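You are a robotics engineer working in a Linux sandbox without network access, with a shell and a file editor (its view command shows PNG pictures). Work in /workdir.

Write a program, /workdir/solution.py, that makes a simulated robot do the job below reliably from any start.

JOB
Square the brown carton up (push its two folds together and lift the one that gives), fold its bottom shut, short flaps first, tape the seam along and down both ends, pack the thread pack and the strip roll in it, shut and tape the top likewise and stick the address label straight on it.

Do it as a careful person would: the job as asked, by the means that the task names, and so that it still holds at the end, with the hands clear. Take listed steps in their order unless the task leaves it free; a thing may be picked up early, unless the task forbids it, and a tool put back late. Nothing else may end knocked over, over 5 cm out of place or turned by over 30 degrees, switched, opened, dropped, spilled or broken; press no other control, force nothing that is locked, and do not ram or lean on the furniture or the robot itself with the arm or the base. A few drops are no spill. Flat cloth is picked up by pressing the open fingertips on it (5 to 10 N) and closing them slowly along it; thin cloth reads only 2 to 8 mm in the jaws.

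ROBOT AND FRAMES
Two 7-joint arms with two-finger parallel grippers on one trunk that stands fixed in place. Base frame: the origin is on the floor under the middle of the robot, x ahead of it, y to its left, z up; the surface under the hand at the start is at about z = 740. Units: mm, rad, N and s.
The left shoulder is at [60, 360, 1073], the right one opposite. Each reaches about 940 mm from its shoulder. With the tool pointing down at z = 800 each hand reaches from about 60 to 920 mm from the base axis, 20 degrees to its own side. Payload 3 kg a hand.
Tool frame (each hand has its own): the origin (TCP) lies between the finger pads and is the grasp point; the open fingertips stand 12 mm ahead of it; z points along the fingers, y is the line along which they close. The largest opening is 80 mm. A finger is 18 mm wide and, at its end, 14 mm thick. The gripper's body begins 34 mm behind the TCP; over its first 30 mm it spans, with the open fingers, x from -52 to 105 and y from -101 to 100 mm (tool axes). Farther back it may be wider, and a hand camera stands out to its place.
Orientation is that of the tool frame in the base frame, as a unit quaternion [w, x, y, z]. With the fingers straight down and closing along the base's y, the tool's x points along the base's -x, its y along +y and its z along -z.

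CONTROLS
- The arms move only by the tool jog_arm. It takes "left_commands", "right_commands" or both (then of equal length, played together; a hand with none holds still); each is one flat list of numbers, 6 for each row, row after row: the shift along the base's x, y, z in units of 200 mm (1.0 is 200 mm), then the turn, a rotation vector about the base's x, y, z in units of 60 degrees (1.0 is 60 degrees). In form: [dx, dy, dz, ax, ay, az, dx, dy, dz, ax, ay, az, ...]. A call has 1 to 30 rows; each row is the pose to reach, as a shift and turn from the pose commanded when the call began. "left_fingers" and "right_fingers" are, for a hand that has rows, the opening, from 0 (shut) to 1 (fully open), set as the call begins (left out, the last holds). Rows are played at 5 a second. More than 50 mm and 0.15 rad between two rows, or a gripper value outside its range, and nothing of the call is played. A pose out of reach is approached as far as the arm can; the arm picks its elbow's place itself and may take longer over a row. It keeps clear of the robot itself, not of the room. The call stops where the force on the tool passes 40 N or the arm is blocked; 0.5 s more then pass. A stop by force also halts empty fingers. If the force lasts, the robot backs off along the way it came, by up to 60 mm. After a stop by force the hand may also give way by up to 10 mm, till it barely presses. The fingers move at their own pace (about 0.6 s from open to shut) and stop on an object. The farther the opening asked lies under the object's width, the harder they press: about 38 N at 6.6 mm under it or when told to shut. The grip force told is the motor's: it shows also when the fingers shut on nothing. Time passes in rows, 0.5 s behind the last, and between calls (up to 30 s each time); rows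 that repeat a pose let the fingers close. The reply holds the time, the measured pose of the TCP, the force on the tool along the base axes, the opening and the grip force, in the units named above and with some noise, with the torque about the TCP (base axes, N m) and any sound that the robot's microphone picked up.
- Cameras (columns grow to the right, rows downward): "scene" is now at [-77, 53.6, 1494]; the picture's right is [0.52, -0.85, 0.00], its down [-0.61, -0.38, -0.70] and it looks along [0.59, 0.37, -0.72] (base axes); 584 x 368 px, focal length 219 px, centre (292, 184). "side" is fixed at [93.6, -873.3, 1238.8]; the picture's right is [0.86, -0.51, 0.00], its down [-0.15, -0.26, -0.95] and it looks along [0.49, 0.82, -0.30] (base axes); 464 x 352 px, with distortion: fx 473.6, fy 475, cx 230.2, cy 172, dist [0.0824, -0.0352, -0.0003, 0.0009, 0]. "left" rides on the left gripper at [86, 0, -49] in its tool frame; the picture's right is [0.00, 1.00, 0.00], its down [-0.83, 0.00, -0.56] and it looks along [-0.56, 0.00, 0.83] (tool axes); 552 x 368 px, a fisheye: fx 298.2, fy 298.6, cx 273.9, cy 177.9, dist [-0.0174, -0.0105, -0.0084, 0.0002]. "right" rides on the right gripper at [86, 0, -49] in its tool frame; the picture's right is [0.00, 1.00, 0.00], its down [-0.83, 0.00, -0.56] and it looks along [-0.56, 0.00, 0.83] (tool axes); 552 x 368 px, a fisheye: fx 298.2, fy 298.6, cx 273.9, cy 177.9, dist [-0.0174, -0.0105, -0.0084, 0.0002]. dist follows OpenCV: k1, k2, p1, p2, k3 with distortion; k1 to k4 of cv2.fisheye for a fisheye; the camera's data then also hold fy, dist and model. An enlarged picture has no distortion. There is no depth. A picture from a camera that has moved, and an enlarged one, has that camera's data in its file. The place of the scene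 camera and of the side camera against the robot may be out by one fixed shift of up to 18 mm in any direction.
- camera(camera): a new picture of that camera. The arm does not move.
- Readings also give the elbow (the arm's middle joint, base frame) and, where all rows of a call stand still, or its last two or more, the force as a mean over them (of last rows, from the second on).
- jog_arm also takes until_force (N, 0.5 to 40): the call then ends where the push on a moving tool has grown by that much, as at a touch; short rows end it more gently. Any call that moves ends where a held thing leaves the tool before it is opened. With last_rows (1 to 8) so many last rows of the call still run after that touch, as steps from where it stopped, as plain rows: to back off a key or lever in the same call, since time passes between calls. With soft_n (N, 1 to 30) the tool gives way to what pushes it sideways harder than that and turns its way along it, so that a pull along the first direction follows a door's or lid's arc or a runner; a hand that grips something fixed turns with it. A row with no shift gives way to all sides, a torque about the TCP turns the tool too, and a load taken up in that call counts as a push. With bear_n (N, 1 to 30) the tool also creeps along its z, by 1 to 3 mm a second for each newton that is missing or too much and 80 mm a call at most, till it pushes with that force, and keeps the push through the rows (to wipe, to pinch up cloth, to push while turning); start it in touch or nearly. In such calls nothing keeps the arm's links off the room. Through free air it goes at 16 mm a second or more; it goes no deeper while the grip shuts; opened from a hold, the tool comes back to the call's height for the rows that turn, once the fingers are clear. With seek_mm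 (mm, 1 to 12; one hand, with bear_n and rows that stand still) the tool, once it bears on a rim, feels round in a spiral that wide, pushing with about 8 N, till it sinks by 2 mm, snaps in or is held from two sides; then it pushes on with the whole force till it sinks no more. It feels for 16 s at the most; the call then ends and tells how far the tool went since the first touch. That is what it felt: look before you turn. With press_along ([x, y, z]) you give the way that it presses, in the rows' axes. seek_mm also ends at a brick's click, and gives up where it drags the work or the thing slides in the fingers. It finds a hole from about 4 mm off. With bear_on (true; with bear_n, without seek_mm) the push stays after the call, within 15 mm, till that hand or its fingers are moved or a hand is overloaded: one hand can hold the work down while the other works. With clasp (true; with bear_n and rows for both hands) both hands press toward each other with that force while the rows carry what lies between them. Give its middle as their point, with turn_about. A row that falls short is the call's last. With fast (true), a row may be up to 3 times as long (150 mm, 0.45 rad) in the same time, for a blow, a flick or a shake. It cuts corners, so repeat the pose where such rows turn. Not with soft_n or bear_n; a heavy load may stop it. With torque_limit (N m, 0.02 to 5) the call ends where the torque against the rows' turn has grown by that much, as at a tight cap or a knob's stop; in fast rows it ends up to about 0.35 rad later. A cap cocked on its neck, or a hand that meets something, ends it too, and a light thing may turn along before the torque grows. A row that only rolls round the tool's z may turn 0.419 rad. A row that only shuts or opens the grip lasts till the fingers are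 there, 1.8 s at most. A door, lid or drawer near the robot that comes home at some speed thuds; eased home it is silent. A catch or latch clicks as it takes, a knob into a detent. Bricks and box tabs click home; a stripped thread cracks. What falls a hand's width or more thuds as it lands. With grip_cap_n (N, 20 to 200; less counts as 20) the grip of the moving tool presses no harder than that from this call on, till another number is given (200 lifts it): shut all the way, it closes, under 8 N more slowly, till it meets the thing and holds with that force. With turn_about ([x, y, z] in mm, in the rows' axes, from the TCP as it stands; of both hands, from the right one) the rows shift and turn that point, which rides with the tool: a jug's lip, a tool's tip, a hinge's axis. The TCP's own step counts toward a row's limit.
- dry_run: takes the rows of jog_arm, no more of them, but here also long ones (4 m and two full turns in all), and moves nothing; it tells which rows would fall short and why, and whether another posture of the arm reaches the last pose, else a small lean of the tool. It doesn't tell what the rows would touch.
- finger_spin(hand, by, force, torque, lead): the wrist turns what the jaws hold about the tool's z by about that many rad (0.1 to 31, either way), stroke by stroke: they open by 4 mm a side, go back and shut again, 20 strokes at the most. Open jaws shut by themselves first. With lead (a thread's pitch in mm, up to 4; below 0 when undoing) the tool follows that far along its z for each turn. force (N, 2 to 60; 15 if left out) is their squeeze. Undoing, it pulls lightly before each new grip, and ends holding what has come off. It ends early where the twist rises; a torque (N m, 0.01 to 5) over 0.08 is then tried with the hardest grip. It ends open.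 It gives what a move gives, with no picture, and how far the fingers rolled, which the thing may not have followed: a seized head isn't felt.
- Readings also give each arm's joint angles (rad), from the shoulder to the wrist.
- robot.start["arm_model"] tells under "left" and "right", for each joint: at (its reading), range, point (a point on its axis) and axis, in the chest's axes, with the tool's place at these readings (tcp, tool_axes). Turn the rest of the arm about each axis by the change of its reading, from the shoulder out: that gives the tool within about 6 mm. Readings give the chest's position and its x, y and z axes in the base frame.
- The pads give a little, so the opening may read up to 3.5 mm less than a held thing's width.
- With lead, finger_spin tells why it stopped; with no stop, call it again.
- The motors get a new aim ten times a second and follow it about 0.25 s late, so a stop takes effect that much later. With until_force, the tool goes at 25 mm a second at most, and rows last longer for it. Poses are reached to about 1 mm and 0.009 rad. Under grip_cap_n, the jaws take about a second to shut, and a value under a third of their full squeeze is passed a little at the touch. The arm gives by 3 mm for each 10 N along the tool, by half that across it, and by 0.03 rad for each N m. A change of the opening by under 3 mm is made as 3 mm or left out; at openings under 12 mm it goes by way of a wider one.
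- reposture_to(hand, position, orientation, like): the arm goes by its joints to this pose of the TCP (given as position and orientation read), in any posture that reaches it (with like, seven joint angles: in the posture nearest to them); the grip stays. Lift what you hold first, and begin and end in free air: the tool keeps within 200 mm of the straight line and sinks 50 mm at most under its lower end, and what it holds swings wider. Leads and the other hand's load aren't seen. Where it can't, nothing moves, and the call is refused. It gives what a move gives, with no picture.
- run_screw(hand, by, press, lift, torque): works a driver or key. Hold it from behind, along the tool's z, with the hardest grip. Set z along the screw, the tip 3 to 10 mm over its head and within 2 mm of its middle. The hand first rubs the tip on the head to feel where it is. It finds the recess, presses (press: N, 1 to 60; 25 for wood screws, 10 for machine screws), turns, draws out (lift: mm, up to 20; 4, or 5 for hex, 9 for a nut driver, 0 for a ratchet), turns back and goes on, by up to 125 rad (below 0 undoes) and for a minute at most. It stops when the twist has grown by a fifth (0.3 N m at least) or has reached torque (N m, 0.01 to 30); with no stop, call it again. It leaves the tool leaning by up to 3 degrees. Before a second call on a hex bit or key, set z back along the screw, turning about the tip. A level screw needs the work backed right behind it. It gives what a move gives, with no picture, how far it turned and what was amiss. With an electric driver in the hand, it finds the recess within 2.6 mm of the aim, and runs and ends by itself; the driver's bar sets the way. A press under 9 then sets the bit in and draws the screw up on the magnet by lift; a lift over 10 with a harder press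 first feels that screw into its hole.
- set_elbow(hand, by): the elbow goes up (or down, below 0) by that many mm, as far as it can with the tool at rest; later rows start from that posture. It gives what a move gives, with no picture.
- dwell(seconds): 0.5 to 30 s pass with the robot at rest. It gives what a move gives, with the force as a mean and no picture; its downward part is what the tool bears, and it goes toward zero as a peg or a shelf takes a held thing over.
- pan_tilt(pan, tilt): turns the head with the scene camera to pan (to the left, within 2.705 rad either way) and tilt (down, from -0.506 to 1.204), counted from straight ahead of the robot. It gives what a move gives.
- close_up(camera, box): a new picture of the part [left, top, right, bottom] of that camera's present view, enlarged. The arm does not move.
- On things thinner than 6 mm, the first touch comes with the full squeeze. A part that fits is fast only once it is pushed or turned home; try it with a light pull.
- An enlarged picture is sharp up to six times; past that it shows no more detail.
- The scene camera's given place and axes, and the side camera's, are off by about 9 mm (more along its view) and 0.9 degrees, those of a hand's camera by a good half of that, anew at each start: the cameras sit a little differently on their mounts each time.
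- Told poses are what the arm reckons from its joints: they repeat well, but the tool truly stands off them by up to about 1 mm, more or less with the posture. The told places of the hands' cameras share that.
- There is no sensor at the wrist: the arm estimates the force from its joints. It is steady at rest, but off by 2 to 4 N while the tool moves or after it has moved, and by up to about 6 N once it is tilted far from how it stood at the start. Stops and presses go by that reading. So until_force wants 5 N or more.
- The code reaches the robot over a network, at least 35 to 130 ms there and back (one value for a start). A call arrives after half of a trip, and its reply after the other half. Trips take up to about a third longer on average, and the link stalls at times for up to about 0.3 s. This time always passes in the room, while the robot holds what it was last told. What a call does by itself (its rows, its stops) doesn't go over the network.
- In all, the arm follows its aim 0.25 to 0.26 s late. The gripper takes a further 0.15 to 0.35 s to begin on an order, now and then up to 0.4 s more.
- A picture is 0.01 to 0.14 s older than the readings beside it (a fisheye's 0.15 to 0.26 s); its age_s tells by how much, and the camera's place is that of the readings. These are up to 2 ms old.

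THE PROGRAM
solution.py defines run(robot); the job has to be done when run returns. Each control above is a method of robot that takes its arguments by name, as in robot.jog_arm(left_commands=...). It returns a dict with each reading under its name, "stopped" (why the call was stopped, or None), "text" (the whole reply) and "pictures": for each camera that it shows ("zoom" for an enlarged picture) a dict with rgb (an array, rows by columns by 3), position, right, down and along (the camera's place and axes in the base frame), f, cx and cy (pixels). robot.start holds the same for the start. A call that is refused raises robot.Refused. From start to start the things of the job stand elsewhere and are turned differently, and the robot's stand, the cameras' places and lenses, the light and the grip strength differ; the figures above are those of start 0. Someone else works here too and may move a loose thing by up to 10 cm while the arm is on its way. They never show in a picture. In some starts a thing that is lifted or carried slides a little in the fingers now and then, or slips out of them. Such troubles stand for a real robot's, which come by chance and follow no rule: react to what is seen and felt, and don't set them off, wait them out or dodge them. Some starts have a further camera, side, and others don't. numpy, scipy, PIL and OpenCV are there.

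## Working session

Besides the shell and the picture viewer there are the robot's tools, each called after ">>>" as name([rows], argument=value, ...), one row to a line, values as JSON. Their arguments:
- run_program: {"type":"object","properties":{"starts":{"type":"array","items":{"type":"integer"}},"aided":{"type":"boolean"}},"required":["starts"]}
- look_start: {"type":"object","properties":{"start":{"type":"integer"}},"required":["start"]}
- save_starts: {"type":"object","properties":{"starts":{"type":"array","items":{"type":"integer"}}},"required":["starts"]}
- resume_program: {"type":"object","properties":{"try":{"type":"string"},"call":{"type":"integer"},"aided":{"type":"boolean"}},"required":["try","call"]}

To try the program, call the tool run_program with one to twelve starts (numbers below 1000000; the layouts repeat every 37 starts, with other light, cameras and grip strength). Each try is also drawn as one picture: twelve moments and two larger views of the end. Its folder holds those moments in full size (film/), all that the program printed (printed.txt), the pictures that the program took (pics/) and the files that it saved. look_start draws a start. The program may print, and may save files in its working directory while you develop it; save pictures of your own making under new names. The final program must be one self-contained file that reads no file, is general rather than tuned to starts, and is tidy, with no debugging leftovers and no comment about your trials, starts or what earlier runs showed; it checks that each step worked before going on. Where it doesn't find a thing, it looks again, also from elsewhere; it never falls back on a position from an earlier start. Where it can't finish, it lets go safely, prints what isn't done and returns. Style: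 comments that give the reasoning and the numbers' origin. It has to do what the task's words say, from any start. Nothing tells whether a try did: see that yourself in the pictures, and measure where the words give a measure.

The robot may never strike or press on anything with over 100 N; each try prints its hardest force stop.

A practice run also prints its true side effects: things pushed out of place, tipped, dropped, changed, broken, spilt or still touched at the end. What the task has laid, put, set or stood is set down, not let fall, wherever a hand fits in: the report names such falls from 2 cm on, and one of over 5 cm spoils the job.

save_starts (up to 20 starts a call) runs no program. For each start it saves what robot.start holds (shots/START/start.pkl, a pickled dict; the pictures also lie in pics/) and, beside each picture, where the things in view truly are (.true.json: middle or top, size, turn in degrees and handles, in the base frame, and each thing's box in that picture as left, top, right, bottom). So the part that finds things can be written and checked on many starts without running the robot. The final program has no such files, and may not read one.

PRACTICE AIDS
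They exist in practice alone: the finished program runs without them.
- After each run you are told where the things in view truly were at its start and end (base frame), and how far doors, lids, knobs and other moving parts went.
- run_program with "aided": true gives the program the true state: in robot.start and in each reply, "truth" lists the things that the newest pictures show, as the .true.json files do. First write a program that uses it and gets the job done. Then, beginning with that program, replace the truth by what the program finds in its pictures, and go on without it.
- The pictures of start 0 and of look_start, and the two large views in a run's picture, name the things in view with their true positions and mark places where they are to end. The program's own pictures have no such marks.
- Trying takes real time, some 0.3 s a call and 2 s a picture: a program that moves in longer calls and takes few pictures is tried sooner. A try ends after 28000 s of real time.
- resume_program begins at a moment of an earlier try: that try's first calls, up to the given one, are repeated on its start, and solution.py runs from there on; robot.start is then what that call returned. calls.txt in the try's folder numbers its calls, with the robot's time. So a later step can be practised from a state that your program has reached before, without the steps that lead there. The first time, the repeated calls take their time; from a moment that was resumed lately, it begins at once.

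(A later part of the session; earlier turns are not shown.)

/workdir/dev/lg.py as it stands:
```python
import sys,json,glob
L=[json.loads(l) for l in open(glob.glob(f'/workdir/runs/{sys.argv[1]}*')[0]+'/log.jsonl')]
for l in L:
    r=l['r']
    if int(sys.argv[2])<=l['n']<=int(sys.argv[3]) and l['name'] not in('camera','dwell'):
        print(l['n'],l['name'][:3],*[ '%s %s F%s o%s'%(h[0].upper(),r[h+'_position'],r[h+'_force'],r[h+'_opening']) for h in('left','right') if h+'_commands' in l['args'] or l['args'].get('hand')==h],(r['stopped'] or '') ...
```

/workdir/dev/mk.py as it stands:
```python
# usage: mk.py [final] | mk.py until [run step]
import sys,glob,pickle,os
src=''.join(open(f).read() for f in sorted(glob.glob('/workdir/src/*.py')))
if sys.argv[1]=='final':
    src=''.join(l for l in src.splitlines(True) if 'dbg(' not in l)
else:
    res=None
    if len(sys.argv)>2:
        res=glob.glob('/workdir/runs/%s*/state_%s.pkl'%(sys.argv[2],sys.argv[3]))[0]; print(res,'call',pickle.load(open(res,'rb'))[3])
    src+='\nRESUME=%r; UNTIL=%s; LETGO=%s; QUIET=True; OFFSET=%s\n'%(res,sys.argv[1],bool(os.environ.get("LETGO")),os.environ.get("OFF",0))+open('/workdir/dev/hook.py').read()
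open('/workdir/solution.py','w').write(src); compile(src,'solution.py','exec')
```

```bash
cd /workdir && cp solution.py /tmp/solution_126.py && python3 dev/mk.py 12 && cat dev/hook.py
```

```text
# ================= dev hook =================
import pickle, json, sys, time
np.set_printoptions(precision=1, suppress=True, linewidth=200)
_call = Arms.call
DEV = {"n": 0, "ey": 0, "F": 0}
def _logged(self, name, **k):
    try: r = _call(self, name, **k); DEV["n"] += 1
    except self.robot.Refused as e: print('  REFUSED after #%d' % DEV['n'], name, k.get('hand'), k.get('position'), e); raise
    DEV["ey"] = max(DEV["ey"], self.now["left_elbow"][1])
    with open("log.jsonl", "a") as f:
        f.write(json.dumps({"n": DEV["n"], "name": name, "args": k, "r": {a: b for a, b in r.items() if a not in ("pictures", "arm_model")}}, default=lambda o: np.asarray(o).tolist()) + "\n")
    keep = [l for l in r["text"].split("\n") if not l.startswith(("clock", "left_", "right_", "chest", "head pan", "left joints", "right joints", "stops so far", "hardest", "taken", "heard: rip")) and "f, cx and cy" not in l]
    keep = [l for l in keep if "as much as was asked" not in l]
    if name == "reposture_to" and np.abs(np.subtract(k["like"], r[k["hand"] + "_joint angles"])).max() > 0.25: print("  #%d POSTURE" % DEV["n"], k["hand"], np.round(k["like"], 2).tolist(), r[k["hand"] + "_joint angles"])
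    if keep: print("  #%d" % DEV["n"], name, " | ".join(keep)[:220])
    if self.now["left_elbow"][1] > 402 and name != "camera": print("  #%d ELBOW" % DEV["n"], self.now["left_elbow"], self.now["left_position"])
    return r
Arms.call = _logged
def _keep_aims(name):
    old = getattr(Arms, name)
    def new(self, *a, **k):
        try: return old(self, *a, **k)
        finally: DEV.setdefault("aims", {})[DEV["n"]] = dict(self.aim); pickle.dump(DEV["aims"], open("aims.pkl", "wb"))
    setattr(Arms, name, new)
_keep_aims("move"); _keep_aims("swing")
def _truth(job): return {t["name"]: t for t in job.arms.now.get("truth", [])}
def dbg(job, tag, *a):
    T = _truth(job); c = T.get("brown carton")
    o = " C %s y%s t%s" % (c["centre"], c["yaw"], c["tilt"]) if c else ""
    o += " " + " ".join("%s:%d" % ("".join(w[0] for w in n.split()[2:]), t["now"]) for n, t in sorted(T.items()) if "now" in t)
    if tag in ("survey", "tape"): o = ""
    if tag in ("roll", "hold"): o = o.split(" bbf")[0]
    print("  #%d" % DEV["n"], tag, *a, "||" + o if T else "")
def _wrap(name, f):
    old = getattr(Job, name)
    def new(self, *a, **k):
        r = old(self, *a, **k); f(self, r, *a, **k); return r
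    setattr(Job, name, new)
_fit = fit
def fit(views, colour, shape, guess, doubt, *a, **k):
    r = _fit(views, colour, shape, guess, doubt, *a, **k); DEV["fit"] = r
    ims = []
    for v in views:
        im = np.clip(v.data["rgb"] * 1.4, 0, 255).astype(np.uint8); S = shape(r[0]); w, n = outline(v, S)
        for u, vv in v.pixels(w @ np.vstack(S)):
            if 0 <= u < im.shape[1] - 1 and 0 <= vv < im.shape[0] - 1: im[int(round(vv)), int(round(u))] = (0, 255, 0)
        ims.append(im)
    cv2.imwrite("fit_%03d.png" % DEV["n"], np.hstack(ims)[..., ::-1])
    return r
def _spot(job, r, thing, *a, **k):
    t = _truth(job).get({"carton": "brown carton", "tape gun": "red tape gun", "fallen tape gun": "red tape gun"}.get(thing.name, thing.name)); e = ""
    if t and r is not None:
        c = vec(*t["centre"][:2]); y = t["yaw"]
        if thing is FLAT: c = c + 70 * vec(cos(y), sin(y))
        if thing in (GUN, FALLEN_GUN): c = vec(*t["handles"][0][:2]) + 56 * vec(cos(y), sin(y))
        e = "err %s" % vec(*(r[:2] - c), wrap(r[2] - y, 90) if thing is not ROLL else 0)
    print("  #%d spot" % DEV["n"], thing.name, r, "lie%d" % thing.lies.index(job.lie.get(thing, thing.lies[0])), "tilt%s" % (t and t.get("tilt")), "share %.2f" % DEV.get("fit", (0, 0))[1], e)
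_wrap("spot", _spot)
def _keeps(job, r, hand, *a):
    if not r: print("  #%d SLIP" % DEV["n"], hand, job.arms.pose(hand)[0], job.arms.pose(hand)[1][:, 2], "after %.1f s" % (job.arms.now["clock"] - DEV.get("t0", 0)))
_wrap("keeps", _keeps)
_grip = Arms.grip
def _g(self, hand, opening, **k):
    r = _grip(self, hand, opening, **k)
    if "grip_cap_n" in k: DEV["t0"] = self.now["clock"]
    return r
Arms.grip = _g
for _n in ("calibrate",):
    _wrap(_n, lambda job, r, *a, _n=_n, **k: dbg(job, _n, DEV["fit"][0], "share %.2f" % DEV["fit"][1]))
def run(robot):
    job = Job(robot); first = 0
    if RESUME:
        job.arms.now.setdefault("arm_model", pickle.load(open("/workdir/shots/0/start.pkl", "rb"))["arm_model"])
        first, state, aim, DEV["n"] = pickle.load(open(RESUME, "rb"))
        for c, (t, m) in state.pop("cams").items(): job.cameras[c].tint, job.cameras[c].mount = t, m
        things = {t.name: t for t in (*THINGS, FALLEN_GUN)}
        state["where"] = {things[k]: v for k, v in state["where"].items()}
        state["home"] = {things[k]: v for k, v in state.get("home", {}).items()}
        state["lie"] = {t: t.lies[min(state.get("lie", {}).get(t.name, 0), len(t.lies) - 1)] for t in THINGS}; state["fallen"] = {things[k] for k in state.get("fallen", ())} | {FALLEN_GUN}
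        state["held"] = {h: things[k] for h, k in state["held"].items()}
        job.__dict__.update(state); job.arms.aim = aim
    for i, (what, step) in enumerate(job.steps()):
        if i < first: continue
        if i > UNTIL: break
        state = {k: v for k, v in job.__dict__.items() if k not in ("arms", "cameras", "where", "held")}
        state["cams"] = {c: (v.tint, v.mount) for c, v in job.cameras.items()}
        state["where"] = {k.name: v for k, v in job.where.items()}
        state["home"] = {k.name: v for k, v in job.home.items()}
        state["lie"] = {t.name: t.lies.index(l) for t, l in job.lie.items()}; state["fallen"] = [t.name for t in job.fallen]
        state["held"] = {h: k.name for h, k in job.held.items()}
        pickle.dump((i, state, job.arms.aim, DEV["n"]), open("state_%d.pkl" % i, "wb"))
        print("STEP", i, what, "@", DEV["n"], "t=%.0f" % job.arms.now["clock"], "ey %.0f" % DEV["ey"]); DEV["ey"] = 0
        try:
            step()
        except (Trouble, robot.Refused) as e:
            import traceback; traceback.print_exc(limit=-4, file=sys.stdout)
            print("FAILED", what, e, "@", DEV["n"])
            if LETGO: job.let_go()
            break
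    if "after" in globals():
        try: after(job, job.arms)
        except (Trouble, robot.Refused) as e:
            import traceback; traceback.print_exc(limit=-4, file=sys.stdout); print("FAILED after", e, "@", DEV["n"])
    print(" " * 3000 if QUIET else "", "END @", DEV["n"], "ey %.0f" % DEV["ey"])
```

>>> run_program(starts=[3008,3013,3019])

```text
start 3008: the program ran to its end; ended at 610 s after 319 calls; force stops 0; side effects: swap carton back bottom is still touched; swap carton front bottom is still touched; swap gun is still touched; picture: runs/127_start3008/film.png
truly, at the start (base frame, mm): brown carton middle [698.0, 28.0, 742.0], turned -114.0 degrees; thread pack middle [635.0, 248.0, 765.0], turned -116.0 degrees; brown carton inside top [662.0, 44.0, 813.0], turned -114.0 degrees; strip roll middle [763.0, 218.0, 765.0], turned 64.0 degrees; address label middle [773.0, 365.0, 815.0], turned -80.0 degrees; brown carton right bottom flap middle [559.0, -96.0, 744.0], turned to -0.0 degrees (shut 90.0, open 0.0); brown carton back bottom flap middle [567.0, -67.0, 751.0], turned to 0.0 degrees (shut 90.0, open 0.0); brown carton back wall middle [642.0, -100.0, 751.0], turned to 178.0 degrees (shut 90.0, open 0.0); brown carton back top flap middle [716.0, -132.0, 751.0], turned to 0.0 degrees (shut 90.0, open 0.0); brown carton front bottom flap middle [624.0, 61.0, 742.0], turned to 0.0 degrees (shut 90.0, open 0.0); brown carton left bottom flap middle [640.0, 87.0, 748.0], turned to 0.0 degrees (shut 90.0, open 0.0); brown carton left wall middle [711.0, 56.0, 748.0], turned to 2.0 degrees (shut 90.0, open 0.0); brown carton front top flap middle [773.0, -5.0, 742.0], turned to 0.0 degrees (shut 90.0, open 0.0);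 brown carton left top flap middle [781.0, 25.0, 748.0], turned to 0.0 degrees (shut 90.0, open 0.0); label feeder middle [799.0, 369.0, 777.0], turned -80.0 degrees; red tape gun middle [811.0, -401.0, 769.0], turned 1.0 degrees
truly, at the end (base frame, mm): brown carton middle [450.0, 132.0, 856.0], turned -180.0 degrees; thread pack middle [640.0, 304.0, 765.0], turned -180.0 degrees; brown carton inside top [450.0, 61.0, 896.0], turned -180.0 degrees; strip roll middle [763.0, 218.0, 765.0], turned 64.0 degrees; address label middle [773.0, 365.0, 815.0], turned -80.0 degrees; brown carton right bottom flap middle [383.0, 60.0, 896.0], turned to 93.2 degrees (shut 90.0, open 0.0); red tape gun middle [606.0, 62.0, 1030.0], turned -179.0 degrees; brown carton right wall middle [347.0, 60.0, 856.0], turned to 89.1 degrees (shut 90.0, open 0.0); brown carton back bottom flap middle [448.0, 24.0, 902.0], turned to 90.5 degrees (shut 90.0, open 0.0); brown carton front bottom flap middle [450.0, 97.0, 902.0], turned to 90.6 degrees (shut 90.0, open 0.0); brown carton back wall middle [448.0, -11.0, 856.0], turned to 90.9 degrees (shut 90.0, open 0.0); brown carton left bottom flap middle [515.0, 61.0, 896.0], turned to 94.3 degrees (shut 90.0, open 0.0); brown carton right top flap middle [347.0, 60.0, 779.0], turned to 0.0 degrees (shut 90.0, open 0.0); brown carton back top flap middle [448.0, -11.0, 775.0], turned to 0.6 degrees (shut 90.0, open 0.0); brown carton front top flap middle [450.0, 132.0, 775.0], turned to 0.4 degrees (shut 90.0, open 0.0); brown carton left wall middle [551.0, 61.0, 856.0], turned to 89.1 degrees (shut 90.0, open 0.0)
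truly, parts that move: brown carton right bottom flap turns from 90 (shut) to 0 (open) degrees: -0 at the start, -0 to 164.1 on the way, 93.2 at the end; brown carton back bottom flap turns from 90 (shut) to 0 (open) degrees: 0 at the start, -0.1 to 90.5 on the way, 90.5 at the end; brown carton back wall turns from 90 (shut) to 0 (open) degrees: 178 at the start, 45.9 to 178 on the way, 90.9 at the end; brown carton back top flap turns from 90 (shut) to 0 (open) degrees: 0 at the start, 0 to 0.8 on the way, 0.6 at the end; brown carton front bottom flap turns from 90 (shut) to 0 (open) degrees: 0 at the start, 0 to 90.6 on the way, 90.6 at the end; brown carton left bottom flap turns from 90 (shut) to 0 (open) degrees: 0 at the start, 0 to 167.5 on the way, 94.3 at the end; brown carton left wall turns from 90 (shut) to 0 (open) degrees: 2 at the start, 2 to 134.1 on the way, 89.1 at the end; brown carton front top flap turns from 90 (shut) to 0 (open) degrees: 0 at the start, 0 to 0.8 on the way, 0.4 at the end
                                                                                                                                                                                                                                                                                                                                                                                                                                                                                                                                                                                                                                                                                                                                                                                                                                                                                                                                                                                                                                                                                                                                                                                                                                                                                                                                                                                                                          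                                                                                                                                                                                                                                                                                                                                                                                                                                                                                                                                                                                                                                                                                                                                                                                                                                                                                                                                                                                                                                                                                                                                                         END @ 319 ey 360

start 3013: the program ran to its end; ended at 715 s after 363 calls; force stops 0; side effects: swap gun is still touched; picture: runs/127_start3013/film.png
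truly, at the start (base frame, mm): thread pack middle [524.0, 247.0, 765.0], turned 58.0 degrees; brown carton inside top [663.0, 112.0, 813.0], turned -126.0 degrees; strip roll middle [687.0, 449.0, 765.0], turned -175.0 degrees; address label middle [794.0, 378.0, 815.0], turned -86.0 degrees; brown carton right wall middle [594.0, -48.0, 744.0], turned to 2.0 degrees (shut 90.0, open 0.0); brown carton back wall middle [612.0, -24.0, 751.0], turned to 178.0 degrees (shut 90.0, open 0.0); brown carton right bottom flap middle [532.0, -2.0, 744.0], turned to -0.0 degrees (shut 90.0, open 0.0); brown carton back bottom flap middle [547.0, 24.0, 751.0], turned to 0.0 degrees (shut 90.0, open 0.0); brown carton back top flap middle [678.0, -72.0, 751.0], turned to 0.0 degrees (shut 90.0, open 0.0); red tape gun middle [661.0, -310.0, 769.0], turned 11.0 degrees; brown carton front bottom flap middle [629.0, 137.0, 742.0], turned to 0.0 degrees (shut 90.0, open 0.0); brown carton front top flap middle [760.0, 41.0, 742.0], turned to 0.0 degrees (shut 90.0, open 0.0); brown carton left wall middle [713.0, 113.0, 748.0], turned to 2.0 degrees (shut 90.0, open 0.0); brown carton left bottom flap middle [650.0, 159.0, 748.0], turned to 0.0 degrees (shut 90.0, open 0.0); brown carton left top flap middle [775.0, 68.0, 748.0], turned to 0.0 degrees (shut 90.0, open 0.0); carton leaflet middle [958.0, -10.0, 873.0], turned -92.0 degrees
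truly, at the end (base frame, mm): brown carton middle [453.0, 132.0, 856.0], turned 180.0 degrees; thread pack middle [636.0, 304.0, 765.0], turned 0.0 degrees; brown carton inside top [453.0, 60.0, 896.0], turned 180.0 degrees; strip roll middle [687.0, 449.0, 765.0], turned -175.0 degrees; address label middle [794.0, 378.0, 815.0], turned -86.0 degrees; red tape gun middle [481.0, -209.0, 893.0], turned 90.0 degrees; brown carton back wall middle [450.0, -12.0, 856.0], turned to 91.0 degrees (shut 90.0, open 0.0); brown carton back bottom flap middle [451.0, 24.0, 902.0], turned to 90.4 degrees (shut 90.0, open 0.0); brown carton front bottom flap middle [453.0, 96.0, 902.0], turned to 90.5 degrees (shut 90.0, open 0.0); brown carton left bottom flap middle [518.0, 60.0, 895.0], turned to 95.1 degrees (shut 90.0, open 0.0); brown carton back top flap middle [450.0, -12.0, 775.0], turned to 0.7 degrees (shut 90.0, open 0.0); brown carton right bottom flap middle [386.0, 60.0, 897.0], turned to 91.8 degrees (shut 90.0, open 0.0); brown carton left wall middle [554.0, 59.0, 856.0], turned to 89.0 degrees (shut 90.0, open 0.0); brown carton right wall middle [350.0, 60.0, 856.0], turned to 89.0 degrees (shut 90.0, open 0.0); brown carton front top flap middle [453.0, 132.0, 775.0], turned to -0.1 degrees (shut 90.0, open 0.0); brown carton left top flap middle [554.0, 59.0, 779.0], turned to -0.3 degrees (shut 90.0, open 0.0)
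truly, parts that move: brown carton right wall turns from 90 (shut) to 0 (open) degrees: 2 at the start, 2 to 134.3 on the way, 89 at the end; brown carton back wall turns from 90 (shut) to 0 (open) degrees: 178 at the start, 45.7 to 178 on the way, 91 at the end; brown carton right bottom flap turns from 90 (shut) to 0 (open) degrees: -0 at the start, -0 to 162.3 on the way, 91.8 at the end; brown carton back bottom flap turns from 90 (shut) to 0 (open) degrees: 0 at the start, 0 to 90.4 on the way, 90.4 at the end; brown carton back top flap turns from 90 (shut) to 0 (open) degrees: 0 at the start, 0 to 1.1 on the way, 0.7 at the end; brown carton front bottom flap turns from 90 (shut) to 0 (open) degrees: 0 at the start, 0 to 90.5 on the way, 90.5 at the end; brown carton front top flap turns from 90 (shut) to 0 (open) degrees: 0 at the start, -0.5 to 0.3 on the way, -0.1 at the end; brown carton left wall turns from 90 (shut) to 0 (open) degrees: 2 at the start, 2 to 134.3 on the way, 89 at the end
                                                                                                                                                                                                                                                                                                                                                                                                                                                                                                                                                                                                                                                                                                                                                                                                                                                                                                                                                                                                                                                                                                                                                                                                                                                                                                                                                                                                                                     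                                                                                                                                                                                                                                                                                                                                                                                                                                                                                                                                                                                                                                                                                                                                                                                                                                                                                                                                                                                                                                                                                                                                              END @ 362 ey 363

start 3019: the program ran to its end; ended at 556 s after 300 calls; force stops 0; side effects: swap carton back bottom is still touched; swap carton front bottom is still touched; swap gun is still touched; picture: runs/127_start3019/film.png
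truly, at the start (base frame, mm): brown carton middle [723.0, 24.0, 742.0], turned -90.0 degrees; thread pack middle [601.0, 247.0, 765.0], turned 115.0 degrees; brown carton inside top [683.0, 24.0, 813.0], turned -90.0 degrees; strip roll middle [772.0, 213.0, 765.0], turned 8.0 degrees; address label middle [815.0, 361.0, 815.0], turned -81.0 degrees; brown carton right bottom flap middle [645.0, -146.0, 744.0], turned to -0.0 degrees (shut 90.0, open 0.0); brown carton back bottom flap middle [641.0, -116.0, 751.0], turned to 0.0 degrees (shut 90.0, open 0.0); red tape gun middle [684.0, -318.0, 769.0], turned 12.0 degrees; brown carton right wall middle [722.0, -146.0, 744.0], turned to 2.0 degrees (shut 90.0, open 0.0); brown carton back wall middle [722.0, -116.0, 751.0], turned to 178.0 degrees (shut 90.0, open 0.0); brown carton back top flap middle [803.0, -116.0, 751.0], turned to 0.0 degrees (shut 90.0, open 0.0); brown carton front bottom flap middle [641.0, 24.0, 742.0], turned to 0.0 degrees (shut 90.0, open 0.0); brown carton left bottom flap middle [645.0, 54.0, 748.0], turned to 0.0 degrees (shut 90.0, open 0.0); brown carton left wall middle [723.0, 54.0, 748.0], turned to 2.0 degrees (shut 90.0, open 0.0); brown carton front top flap middle [804.0, 24.0, 742.0], turned to 0.0 degrees (shut 90.0, open 0.0); brown carton left top flap middle [800.0, 54.0, 748.0], turned to 0.0 degrees (shut 90.0, open 0.0)
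truly, at the end (base frame, mm): brown carton middle [452.0, 131.0, 856.0], turned -180.0 degrees; thread pack middle [686.0, 336.0, 765.0], turned 180.0 degrees; brown carton inside top [452.0, 59.0, 896.0], turned -180.0 degrees; strip roll middle [772.0, 213.0, 765.0], turned 8.0 degrees; address label middle [815.0, 361.0, 815.0], turned -81.0 degrees; brown carton right bottom flap middle [384.0, 58.0, 897.0], turned to 92.1 degrees (shut 90.0, open 0.0); red tape gun middle [626.0, 60.0, 1043.0], turned 173.0 degrees; brown carton right wall middle [349.0, 59.0, 856.0], turned to 89.0 degrees (shut 90.0, open 0.0); brown carton back bottom flap middle [450.0, 23.0, 902.0], turned to 90.4 degrees (shut 90.0, open 0.0); brown carton front bottom flap middle [452.0, 95.0, 902.0], turned to 90.5 degrees (shut 90.0, open 0.0); brown carton back wall middle [450.0, -13.0, 856.0], turned to 91.0 degrees (shut 90.0, open 0.0); brown carton left bottom flap middle [517.0, 59.0, 895.0], turned to 95.7 degrees (shut 90.0, open 0.0); brown carton right top flap middle [349.0, 59.0, 779.0], turned to 0.0 degrees (shut 90.0, open 0.0); brown carton back top flap middle [450.0, -13.0, 775.0], turned to 0.9 degrees (shut 90.0, open 0.0); brown carton front top flap middle [452.0, 131.0, 775.0], turned to -0.1 degrees (shut 90.0, open 0.0); brown carton left wall middle [552.0, 59.0, 856.0], turned to 89.0 degrees (shut 90.0, open 0.0)
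truly, parts that move: brown carton right bottom flap turns from 90 (shut) to 0 (open) degrees: -0 at the start, -0 to 161 on the way, 92.1 at the end; brown carton back bottom flap turns from 90 (shut) to 0 (open) degrees: 0 at the start, -0.1 to 90.4 on the way, 90.4 at the end; brown carton right wall turns from 90 (shut) to 0 (open) degrees: 2 at the start, 2 to 134.4 on the way, 89 at the end; brown carton back wall turns from 90 (shut) to 0 (open) degrees: 178 at the start, 45.6 to 178 on the way, 91 at the end; brown carton back top flap turns from 90 (shut) to 0 (open) degrees: 0 at the start, -0.4 to 1 on the way, 0.9 at the end; brown carton front bottom flap turns from 90 (shut) to 0 (open) degrees: 0 at the start, 0 to 90.5 on the way, 90.5 at the end; brown carton left bottom flap turns from 90 (shut) to 0 (open) degrees: 0 at the start, 0 to 170.5 on the way, 95.7 at the end; brown carton left wall turns from 90 (shut) to 0 (open) degrees: 2 at the start, 2 to 134.4 on the way, 89 at the end
                                                                                                                                                                                                                                                                                                                                                                                                                                                                                                                                                                                                                                                                                                                                                                                                                                                                                                                                                                                                                                                                                                                                                                                                                                                                                                                                                                                                                                  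                                                                                                                                                                                                                                                                                                                                                                                                                                                                                                                                                                                                                                                                                                                                                                                                                                                                                                                                                                                                                                                                                                                                                 END @ 300 ey 359
```

```bash
cd /workdir; for s in 3008 3013 3019; do echo == $s; grep -v '^ *$' runs/127_start$s/printed.txt | cut -c1-220 | awk '/STEP 4/{f=1} f' | tail -40; done
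```

```text
== 3008
  #250 measured [450.   61.8   0.4  90.   90.   48.9  49.5] 0.72 found [-1.4  1.2 -0.3] 
STEP 5 tape the bottom @ 250 t=472 ey 375
  #256 spot tape gun [ 774.3 -418.7    1.7] lie0 tiltNone share 0.96 
  #260 spot tape gun [ 771.8 -419.6    1.3] lie0 tiltNone share 0.95 
  #268 seat [10.4  2.4 -3.1  0.7] 0.33 slid 10 
  #282 spot tape gun [ 776.1 -418.9    1.9] lie0 tiltNone share 0.96 
  #286 spot tape gun [ 773.3 -419.6    1.6] lie0 tiltNone share 0.95 
  #294 seat [-0.9  5.  -0.2 -0.4] 0.98 slid 2 
  #298 hold [-2.1  1.4 18.5] 
  #299 roll (133.0, 60, -15) [-1.6 -0.5  0.7] shift 4.0 L 172.0 [ 2.  -2.8 -2. ] -0.02 22.0 0 
  #301 seat [-0.4  5.7 -0.3 -0.6] 1.00 slid 2 
  #302 roll (119.0, -42, -20) [ 0.5 -0.1  0.2] shift 4.0 L 172.0 [ 2.2 -3.4 -1.4] 0.0 22.0 0 
  #303 roll (112.0, -42, -22) [-4.2 -0.6  2.5] shift 4.0 L 172.0 [ 6.7 -2.4 -0.9] -0.41 22.0 0 
  #304 roll (112.0, -42, -22) [-2.5 -0.8  2.2] shift -0.2 L 172.0 [ 6.  -2.9 -1.8] -0.5 22.0 0 
  #305 roll (112.0, -42, -22) [-0.7 -0.6  0.9] shift -2.8 L 172.0 [ 5.4 -3.1 -2. ] -0.57 22.4 0 
  #306 roll (112.0, np.float64(0.20000000000000018), -22) [ 3.2 -1.  -4.4] shift -3.5 L 172.0 [ 6.6 -2.4 -2.2] -0.6 25.2 0 
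  #307 roll (112.0, -3, -22) [ 2.  -0.2 -1.8] shift -3.5 L 172.0 [ 3.5 -2.5 -2.1] -0.24 22.8 0 
  #308 roll (133.0, 60, -15) [-0.5 -0.2  0.6] shift -3.5 L 172.0 [ 2.  -3.6 -1.7] -0.08 22.0 0 
  #309 roll (133.0, 60, -15) [-0.2  0.3  0.4] shift -1.5 L 172.0 [ 1.8 -2.8 -1.5] 0.01 22.0 0 
  #311 seat [-0.8  5.5 -0.3 -0.8] 1.00 slid 6 
  #312 roll (119.0, -42, -20) [ 0.3 -0.8  0.5] shift -1.5 L 172.0 [ 1.4 -2.8 -2.4] 0.09 22.0 0 
  #313 roll (112.0, -42, -22) [ 0.5 -0.8 -0.1] shift -1.5 L 172.0 [ 5.3 -3.  -1.1] -0.42 22.8 0 
  #314 roll (112.0, np.float64(0.20000000000000018), -22) [ 2.2 -2.  -4.6] shift -1.0 L 172.0 [ 6.5 -1.  -2.7] -0.62 25.2 1 
  #315 roll (112.0, -3, -22) [ 2.  -0.6 -2. ] shift -1.0 L 172.0 [ 3.6 -2.3 -1.3] -0.18 22.8 1 
  #316 roll (92, 18, -15) [-2.7  0.7  4.4] shift -1.0 L 172.0 [ 3.6 -3.   4.6] 0.45 22.0 2 
  #317 roll (75, 12, -15) [-12.9   0.7   8.2] shift -1.0 L 172.0 [ 3.8 -2.7  5.2] 0.51 23.8 3 
Traceback (most recent call last):
  File "solution.py", line 999, in keeps
    raise trouble
  File "solution.py", line 987, in keeps
    motion()
    ~~~~~~^^
  File "solution.py", line 1586, in <lambda>
    done = self.keeps(RIGHT, lambda: self.tape(top))
                                     ~~~~~~~~~^^^^^
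  File "solution.py", line 1670, in tape
    raise Trouble("the roller is caught at the carton's edge")
<run_path>.Trouble: the roller is caught at the carton's edge
FAILED tape the bottom the roller is caught at the carton's edge @ 319
                                                                                                                                                                                                                            
== 3013
  #293 measured [451.9  59.6  -0.7  90.   90.   65.6  60.6] 0.89 found [5.  2.2 0.3] 
  #298 spot fallen tape gun [ 825.1  139.9 -120. ] lie3 tiltNone share 0.89 
  #302 spot fallen tape gun [ 824.1  141.9 -120. ] lie3 tiltNone share 0.89 
  #316 spot fallen tape gun [ 710.6   62.8 -125. ] lie3 tiltNone share 0.89 
  #329 spot fallen tape gun [ 672.2 -177.8   60. ] lie6 tiltNone share 0.89 
  #333 spot fallen tape gun [797.2 -88.8 220. ] lie1 tiltNone share 0.89 
  #337 spot fallen tape gun [796.2 -89.8 220. ] lie1 tiltNone share 0.89 
  #351 spot fallen tape gun [ 582.9 -267.3  225. ] lie1 tiltNone share 0.89 
  REFUSED after #357 reposture_to right [500.0, -250.0, 1060.0] it found no way there; nothing moved
  #359 jog_arm right hand out of reach, approached as far as the arm can: row 7 (row 7: joint 2, 7 at its end (1 is at the shoulder); short by 3.0 mm and 0.07 rad)
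  #362 jog_arm right hand out of reach, approached as far as the arm can: row 8 (row 8: joint 2, 7 at its end (1 is at the shoulder); short by 5.0 mm and 0.017 rad)
Traceback (most recent call last):
  File "solution.py", line 1003, in <lambda>
    return self.keeps(hand, lambda: self.arms.go(hand, *poses, **options))
                                    ~~~~~~~~~~~~^^^^^^^^^^^^^^^^^^^^^^^^^
  File "solution.py", line 447, in go
    return self.move(*({hand: pose} for pose in poses), **options)
           ~~~~~~~~~^^^^^^^^^^^^^^^^^^^^^^^^^^^^^^^^^^^^^^^^^^^^^^
  File "solution.py", line 1820, in new
    try: return old(self, *a, **k)
                ~~~^^^^^^^^^^^^^^^
  File "solution.py", line 443, in move
    raise Trouble(f"the {hand} hand doesn't reach its pose")
<run_path>.Trouble: the right hand doesn't reach its pose
During handling of the above exception, another exception occurred:
Traceback (most recent call last):
  File "solution.py", line 1489, in right_gun
    arms.go(RIGHT, (vec(*arms.aim[RIGHT][0][:2], 790), None), step=4, until_force=8)
    ~~~~~~~^^^^^^^^^^^^^^^^^^^^^^^^^^^^^^^^^^^^^^^^^^^^^^^^^^^^^^^^^^^^^^^^^^^^^^^^^
  File "solution.py", line 447, in go
    return self.move(*({hand: pose} for pose in poses), **options)
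           ~~~~~~~~~^^^^^^^^^^^^^^^^^^^^^^^^^^^^^^^^^^^^^^^^^^^^^^
  File "solution.py", line 1820, in new
    try: return old(self, *a, **k)
                ~~~^^^^^^^^^^^^^^^
  File "solution.py", line 443, in move
    raise Trouble(f"the {hand} hand doesn't reach its pose")
<run_path>.Trouble: the right hand doesn't reach its pose
FAILED tape the bottom the right hand doesn't reach its pose @ 362
                                                                                                                                                                                                                            
== 3019
STEP 4 fold the bottom's long flaps @ 237 t=428 ey 340
  #252 measured [449.9  59.7   0.   90.   90.   -1.1   0.8] 0.70 found [-0.9 -0.7 -0. ] 
  #266 measured [450.6  59.9   0.4  90.   90.   47.6  51.1] 0.71 found [-1.6 -1.2 -0.3] 
STEP 5 tape the bottom @ 266 t=489 ey 374
  #272 spot tape gun [ 649.5 -341.6   12.4] lie0 tiltNone share 0.96 
  #276 spot tape gun [ 648.  -341.9   12.3] lie0 tiltNone share 0.96 
  #284 seat [-0.3  1.4 -0.1  2.2] 0.98 slid 2 
  #288 hold [-3.3 -0.4 18.7] 
  #289 roll (133.0, 60, -15) [-0.6  0.7  0.1] shift 4.0 L 172.0 [ 0.8 -0.3 -1.4] -0.05 22.1 0 
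  #291 seat [-0.6  0.3 -0.1  2.1] 1.00 slid 0 
  #292 roll (119.0, -42, -20) [ 0.1  0.3 -0.6] shift 4.0 L 172.0 [ 1.3 -0.9 -2.4] -0.08 22.1 0 
  #293 roll (112.0, -42, -22) [-3.4  0.3  2.5] shift 4.0 L 172.0 [ 3.6  0.  -3. ] -0.77 22.1 1 
  #294 roll (112.0, -42, -22) [-0.3 -0.2  1.9] shift 0.6 L 172.0 [ 7.2 -1.3 -2.4] -1.22 22.1 1 
  #295 roll (112.0, np.float64(-2.6), -22) [-1.3 -1.5  2. ] shift 0.3 L 172.0 [ 8.3 -1.2 -2.8] -1.2 22.1 1 
  #296 roll (112.0, -3, -22) [-1.3 -0.6  1.3] shift 0.3 L 172.0 [ 4.5 -2.1 -3.5] -0.62 22.1 1 
  #297 roll (92, 18, -15) [10.7  0.4  1.2] shift 0.3 L 172.0 [12.6  0.4  6.6] -1.16 22.1 2 
  #298 roll (75, 12, -15) [10.9  0.8 12.6] shift 0.3 L 172.0 [18.  -0.5 27.9] -1.17 23.1 2 
Traceback (most recent call last):
  File "solution.py", line 987, in keeps
    motion()
    ~~~~~~^^
  File "solution.py", line 1586, in <lambda>
    done = self.keeps(RIGHT, lambda: self.tape(top))
                                     ~~~~~~~~~^^^^^
  File "solution.py", line 1669, in tape
    if abs(roll((89, 12, -15, 7 * on_top), (75, 12, -15, 7 * on_top), step=3)[0]) > 6:
           ~~~~^^^^^^^^^^^^^^^^^^^^^^^^^^^^^^^^^^^^^^^^^^^^^^^^^^^^^^^^^^^^^^
  File "solution.py", line 1636, in roll
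    raise Trouble("the tape gun is caught on the carton")
<run_path>.Trouble: the tape gun is caught on the carton
FAILED tape the bottom the tape gun is caught on the carton @ 300
                                                                                                                                                                                                                            
```

```bash
cd /workdir && ls runs/127_start3019/film runs/127_start3019/pics | tail -30; python3 dev/lg.py 127_start3019 284 300 | cut -c1-250; echo; python3 dev/lg.py 127_start3008 294 319 | cut -c1-250
```

```text
225_right.json
225_right.png
240_left.json
240_left.png
242_right.json
242_right.png
260_left.json
260_left.png
262_right.json
262_right.png
274_left.json
274_left.png
276_right.json
276_right.png
290_left.json
290_left.png
292_right.json
292_right.png
305_left.json
305_left.png
307_right.json
307_right.png
314_right.json
314_right.png
318_right.json
318_right.png
327_right.json
327_right.png
334_right.json
334_right.png
285 rep L [383.1, 58.9, 1023.2] F[-0.3, -1.1, 0.5] o80.1 
286 jog L [383.7, 59.9, 968.4] F[0.2, -0.1, -0.6] o72.0 
287 jog L [384.3, 59.2, 923.7] F[0.3, -1.0, 9.6] o68.6 
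288 jog L [384.5, 58.2, 915.3] F[-3.3, -0.4, 18.7] o69.9 
289 jog R [668.0, 61.6, 1120.1] F[0.8, -0.3, -1.4] o22.1 
292 jog R [667.5, 61.4, 1010.1] F[1.3, -0.9, -2.4] o22.1 
293 jog R [664.8, 60.7, 1008.0] F[3.6, 0.0, -3.0] o22.1 
294 jog R [662.7, 60.1, 1008.6] F[7.2, -1.3, -2.4] o22.1 
295 jog R [662.1, 59.5, 1047.6] F[8.3, -1.2, -2.8] o22.1 
296 jog R [661.5, 60.2, 1046.9] F[4.5, -2.1, -3.5] o22.1 
297 jog R [627.1, 59.6, 1082.9] F[12.6, 0.4, 6.6] o22.1 
298 jog R [613.5, 59.0, 1086.8] F[18.0, -0.5, 27.9] o23.1 
299 jog R [613.5, 59.0, 1086.8] F[18.0, -0.5, 27.8] o23.1 

295 rep L [383.5, 61.2, 1023.3] F[-0.1, 1.6, -0.7] o79.8 
296 jog L [382.9, 61.3, 968.9] F[0.4, 1.6, 0.5] o69.6 
297 jog L [383.8, 60.2, 924.2] F[0.1, -1.0, 9.5] o69.6 
298 jog L [383.9, 59.4, 915.5] F[-2.1, 1.4, 18.5] o68.2 
299 jog R [667.0, 62.6, 1120.4] F[2.0, -2.8, -2.0] o22.0 
302 jog R [667.1, 57.5, 1011.0] F[2.2, -3.4, -1.4] o22.0 
303 jog R [663.8, 57.1, 1007.7] F[6.7, -2.4, -0.9] o22.0 
304 jog R [660.8, 56.9, 1007.7] F[6.0, -2.9, -1.8] o22.0 
305 jog R [658.3, 56.9, 1007.6] F[5.4, -3.1, -2.0] o22.4 
306 jog R [652.3, 56.9, 1050.4] F[6.6, -2.4, -2.2] o25.2 
307 jog R [656.7, 57.5, 1046.4] F[3.5, -2.5, -2.1] o22.8 
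308 jog R [659.7, 57.1, 1120.7] F[2.0, -3.6, -1.7] o22.0 
309 jog R [662.0, 57.4, 1120.5] F[1.8, -2.8, -1.5] o22.0 
312 jog R [661.9, 57.3, 1010.9] F[1.4, -2.8, -2.4] o22.0 
313 jog R [658.9, 56.9, 1007.8] F[5.3, -3.0, -1.1] o22.8 
314 jog R [654.4, 56.5, 1049.8] F[6.5, -1.0, -2.7] o25.2 
315 jog R [659.3, 57.9, 1046.0] F[3.6, -2.3, -1.3] o22.8 
316 jog R [621.5, 57.7, 1081.2] F[3.6, -3.0, 4.6] o22.0 
317 jog R [604.5, 57.8, 1073.1] F[3.8, -2.7, 5.2] o23.8 
318 jog R [604.5, 57.8, 1073.1] F[3.8, -2.8, 5.5] o23.8 
```

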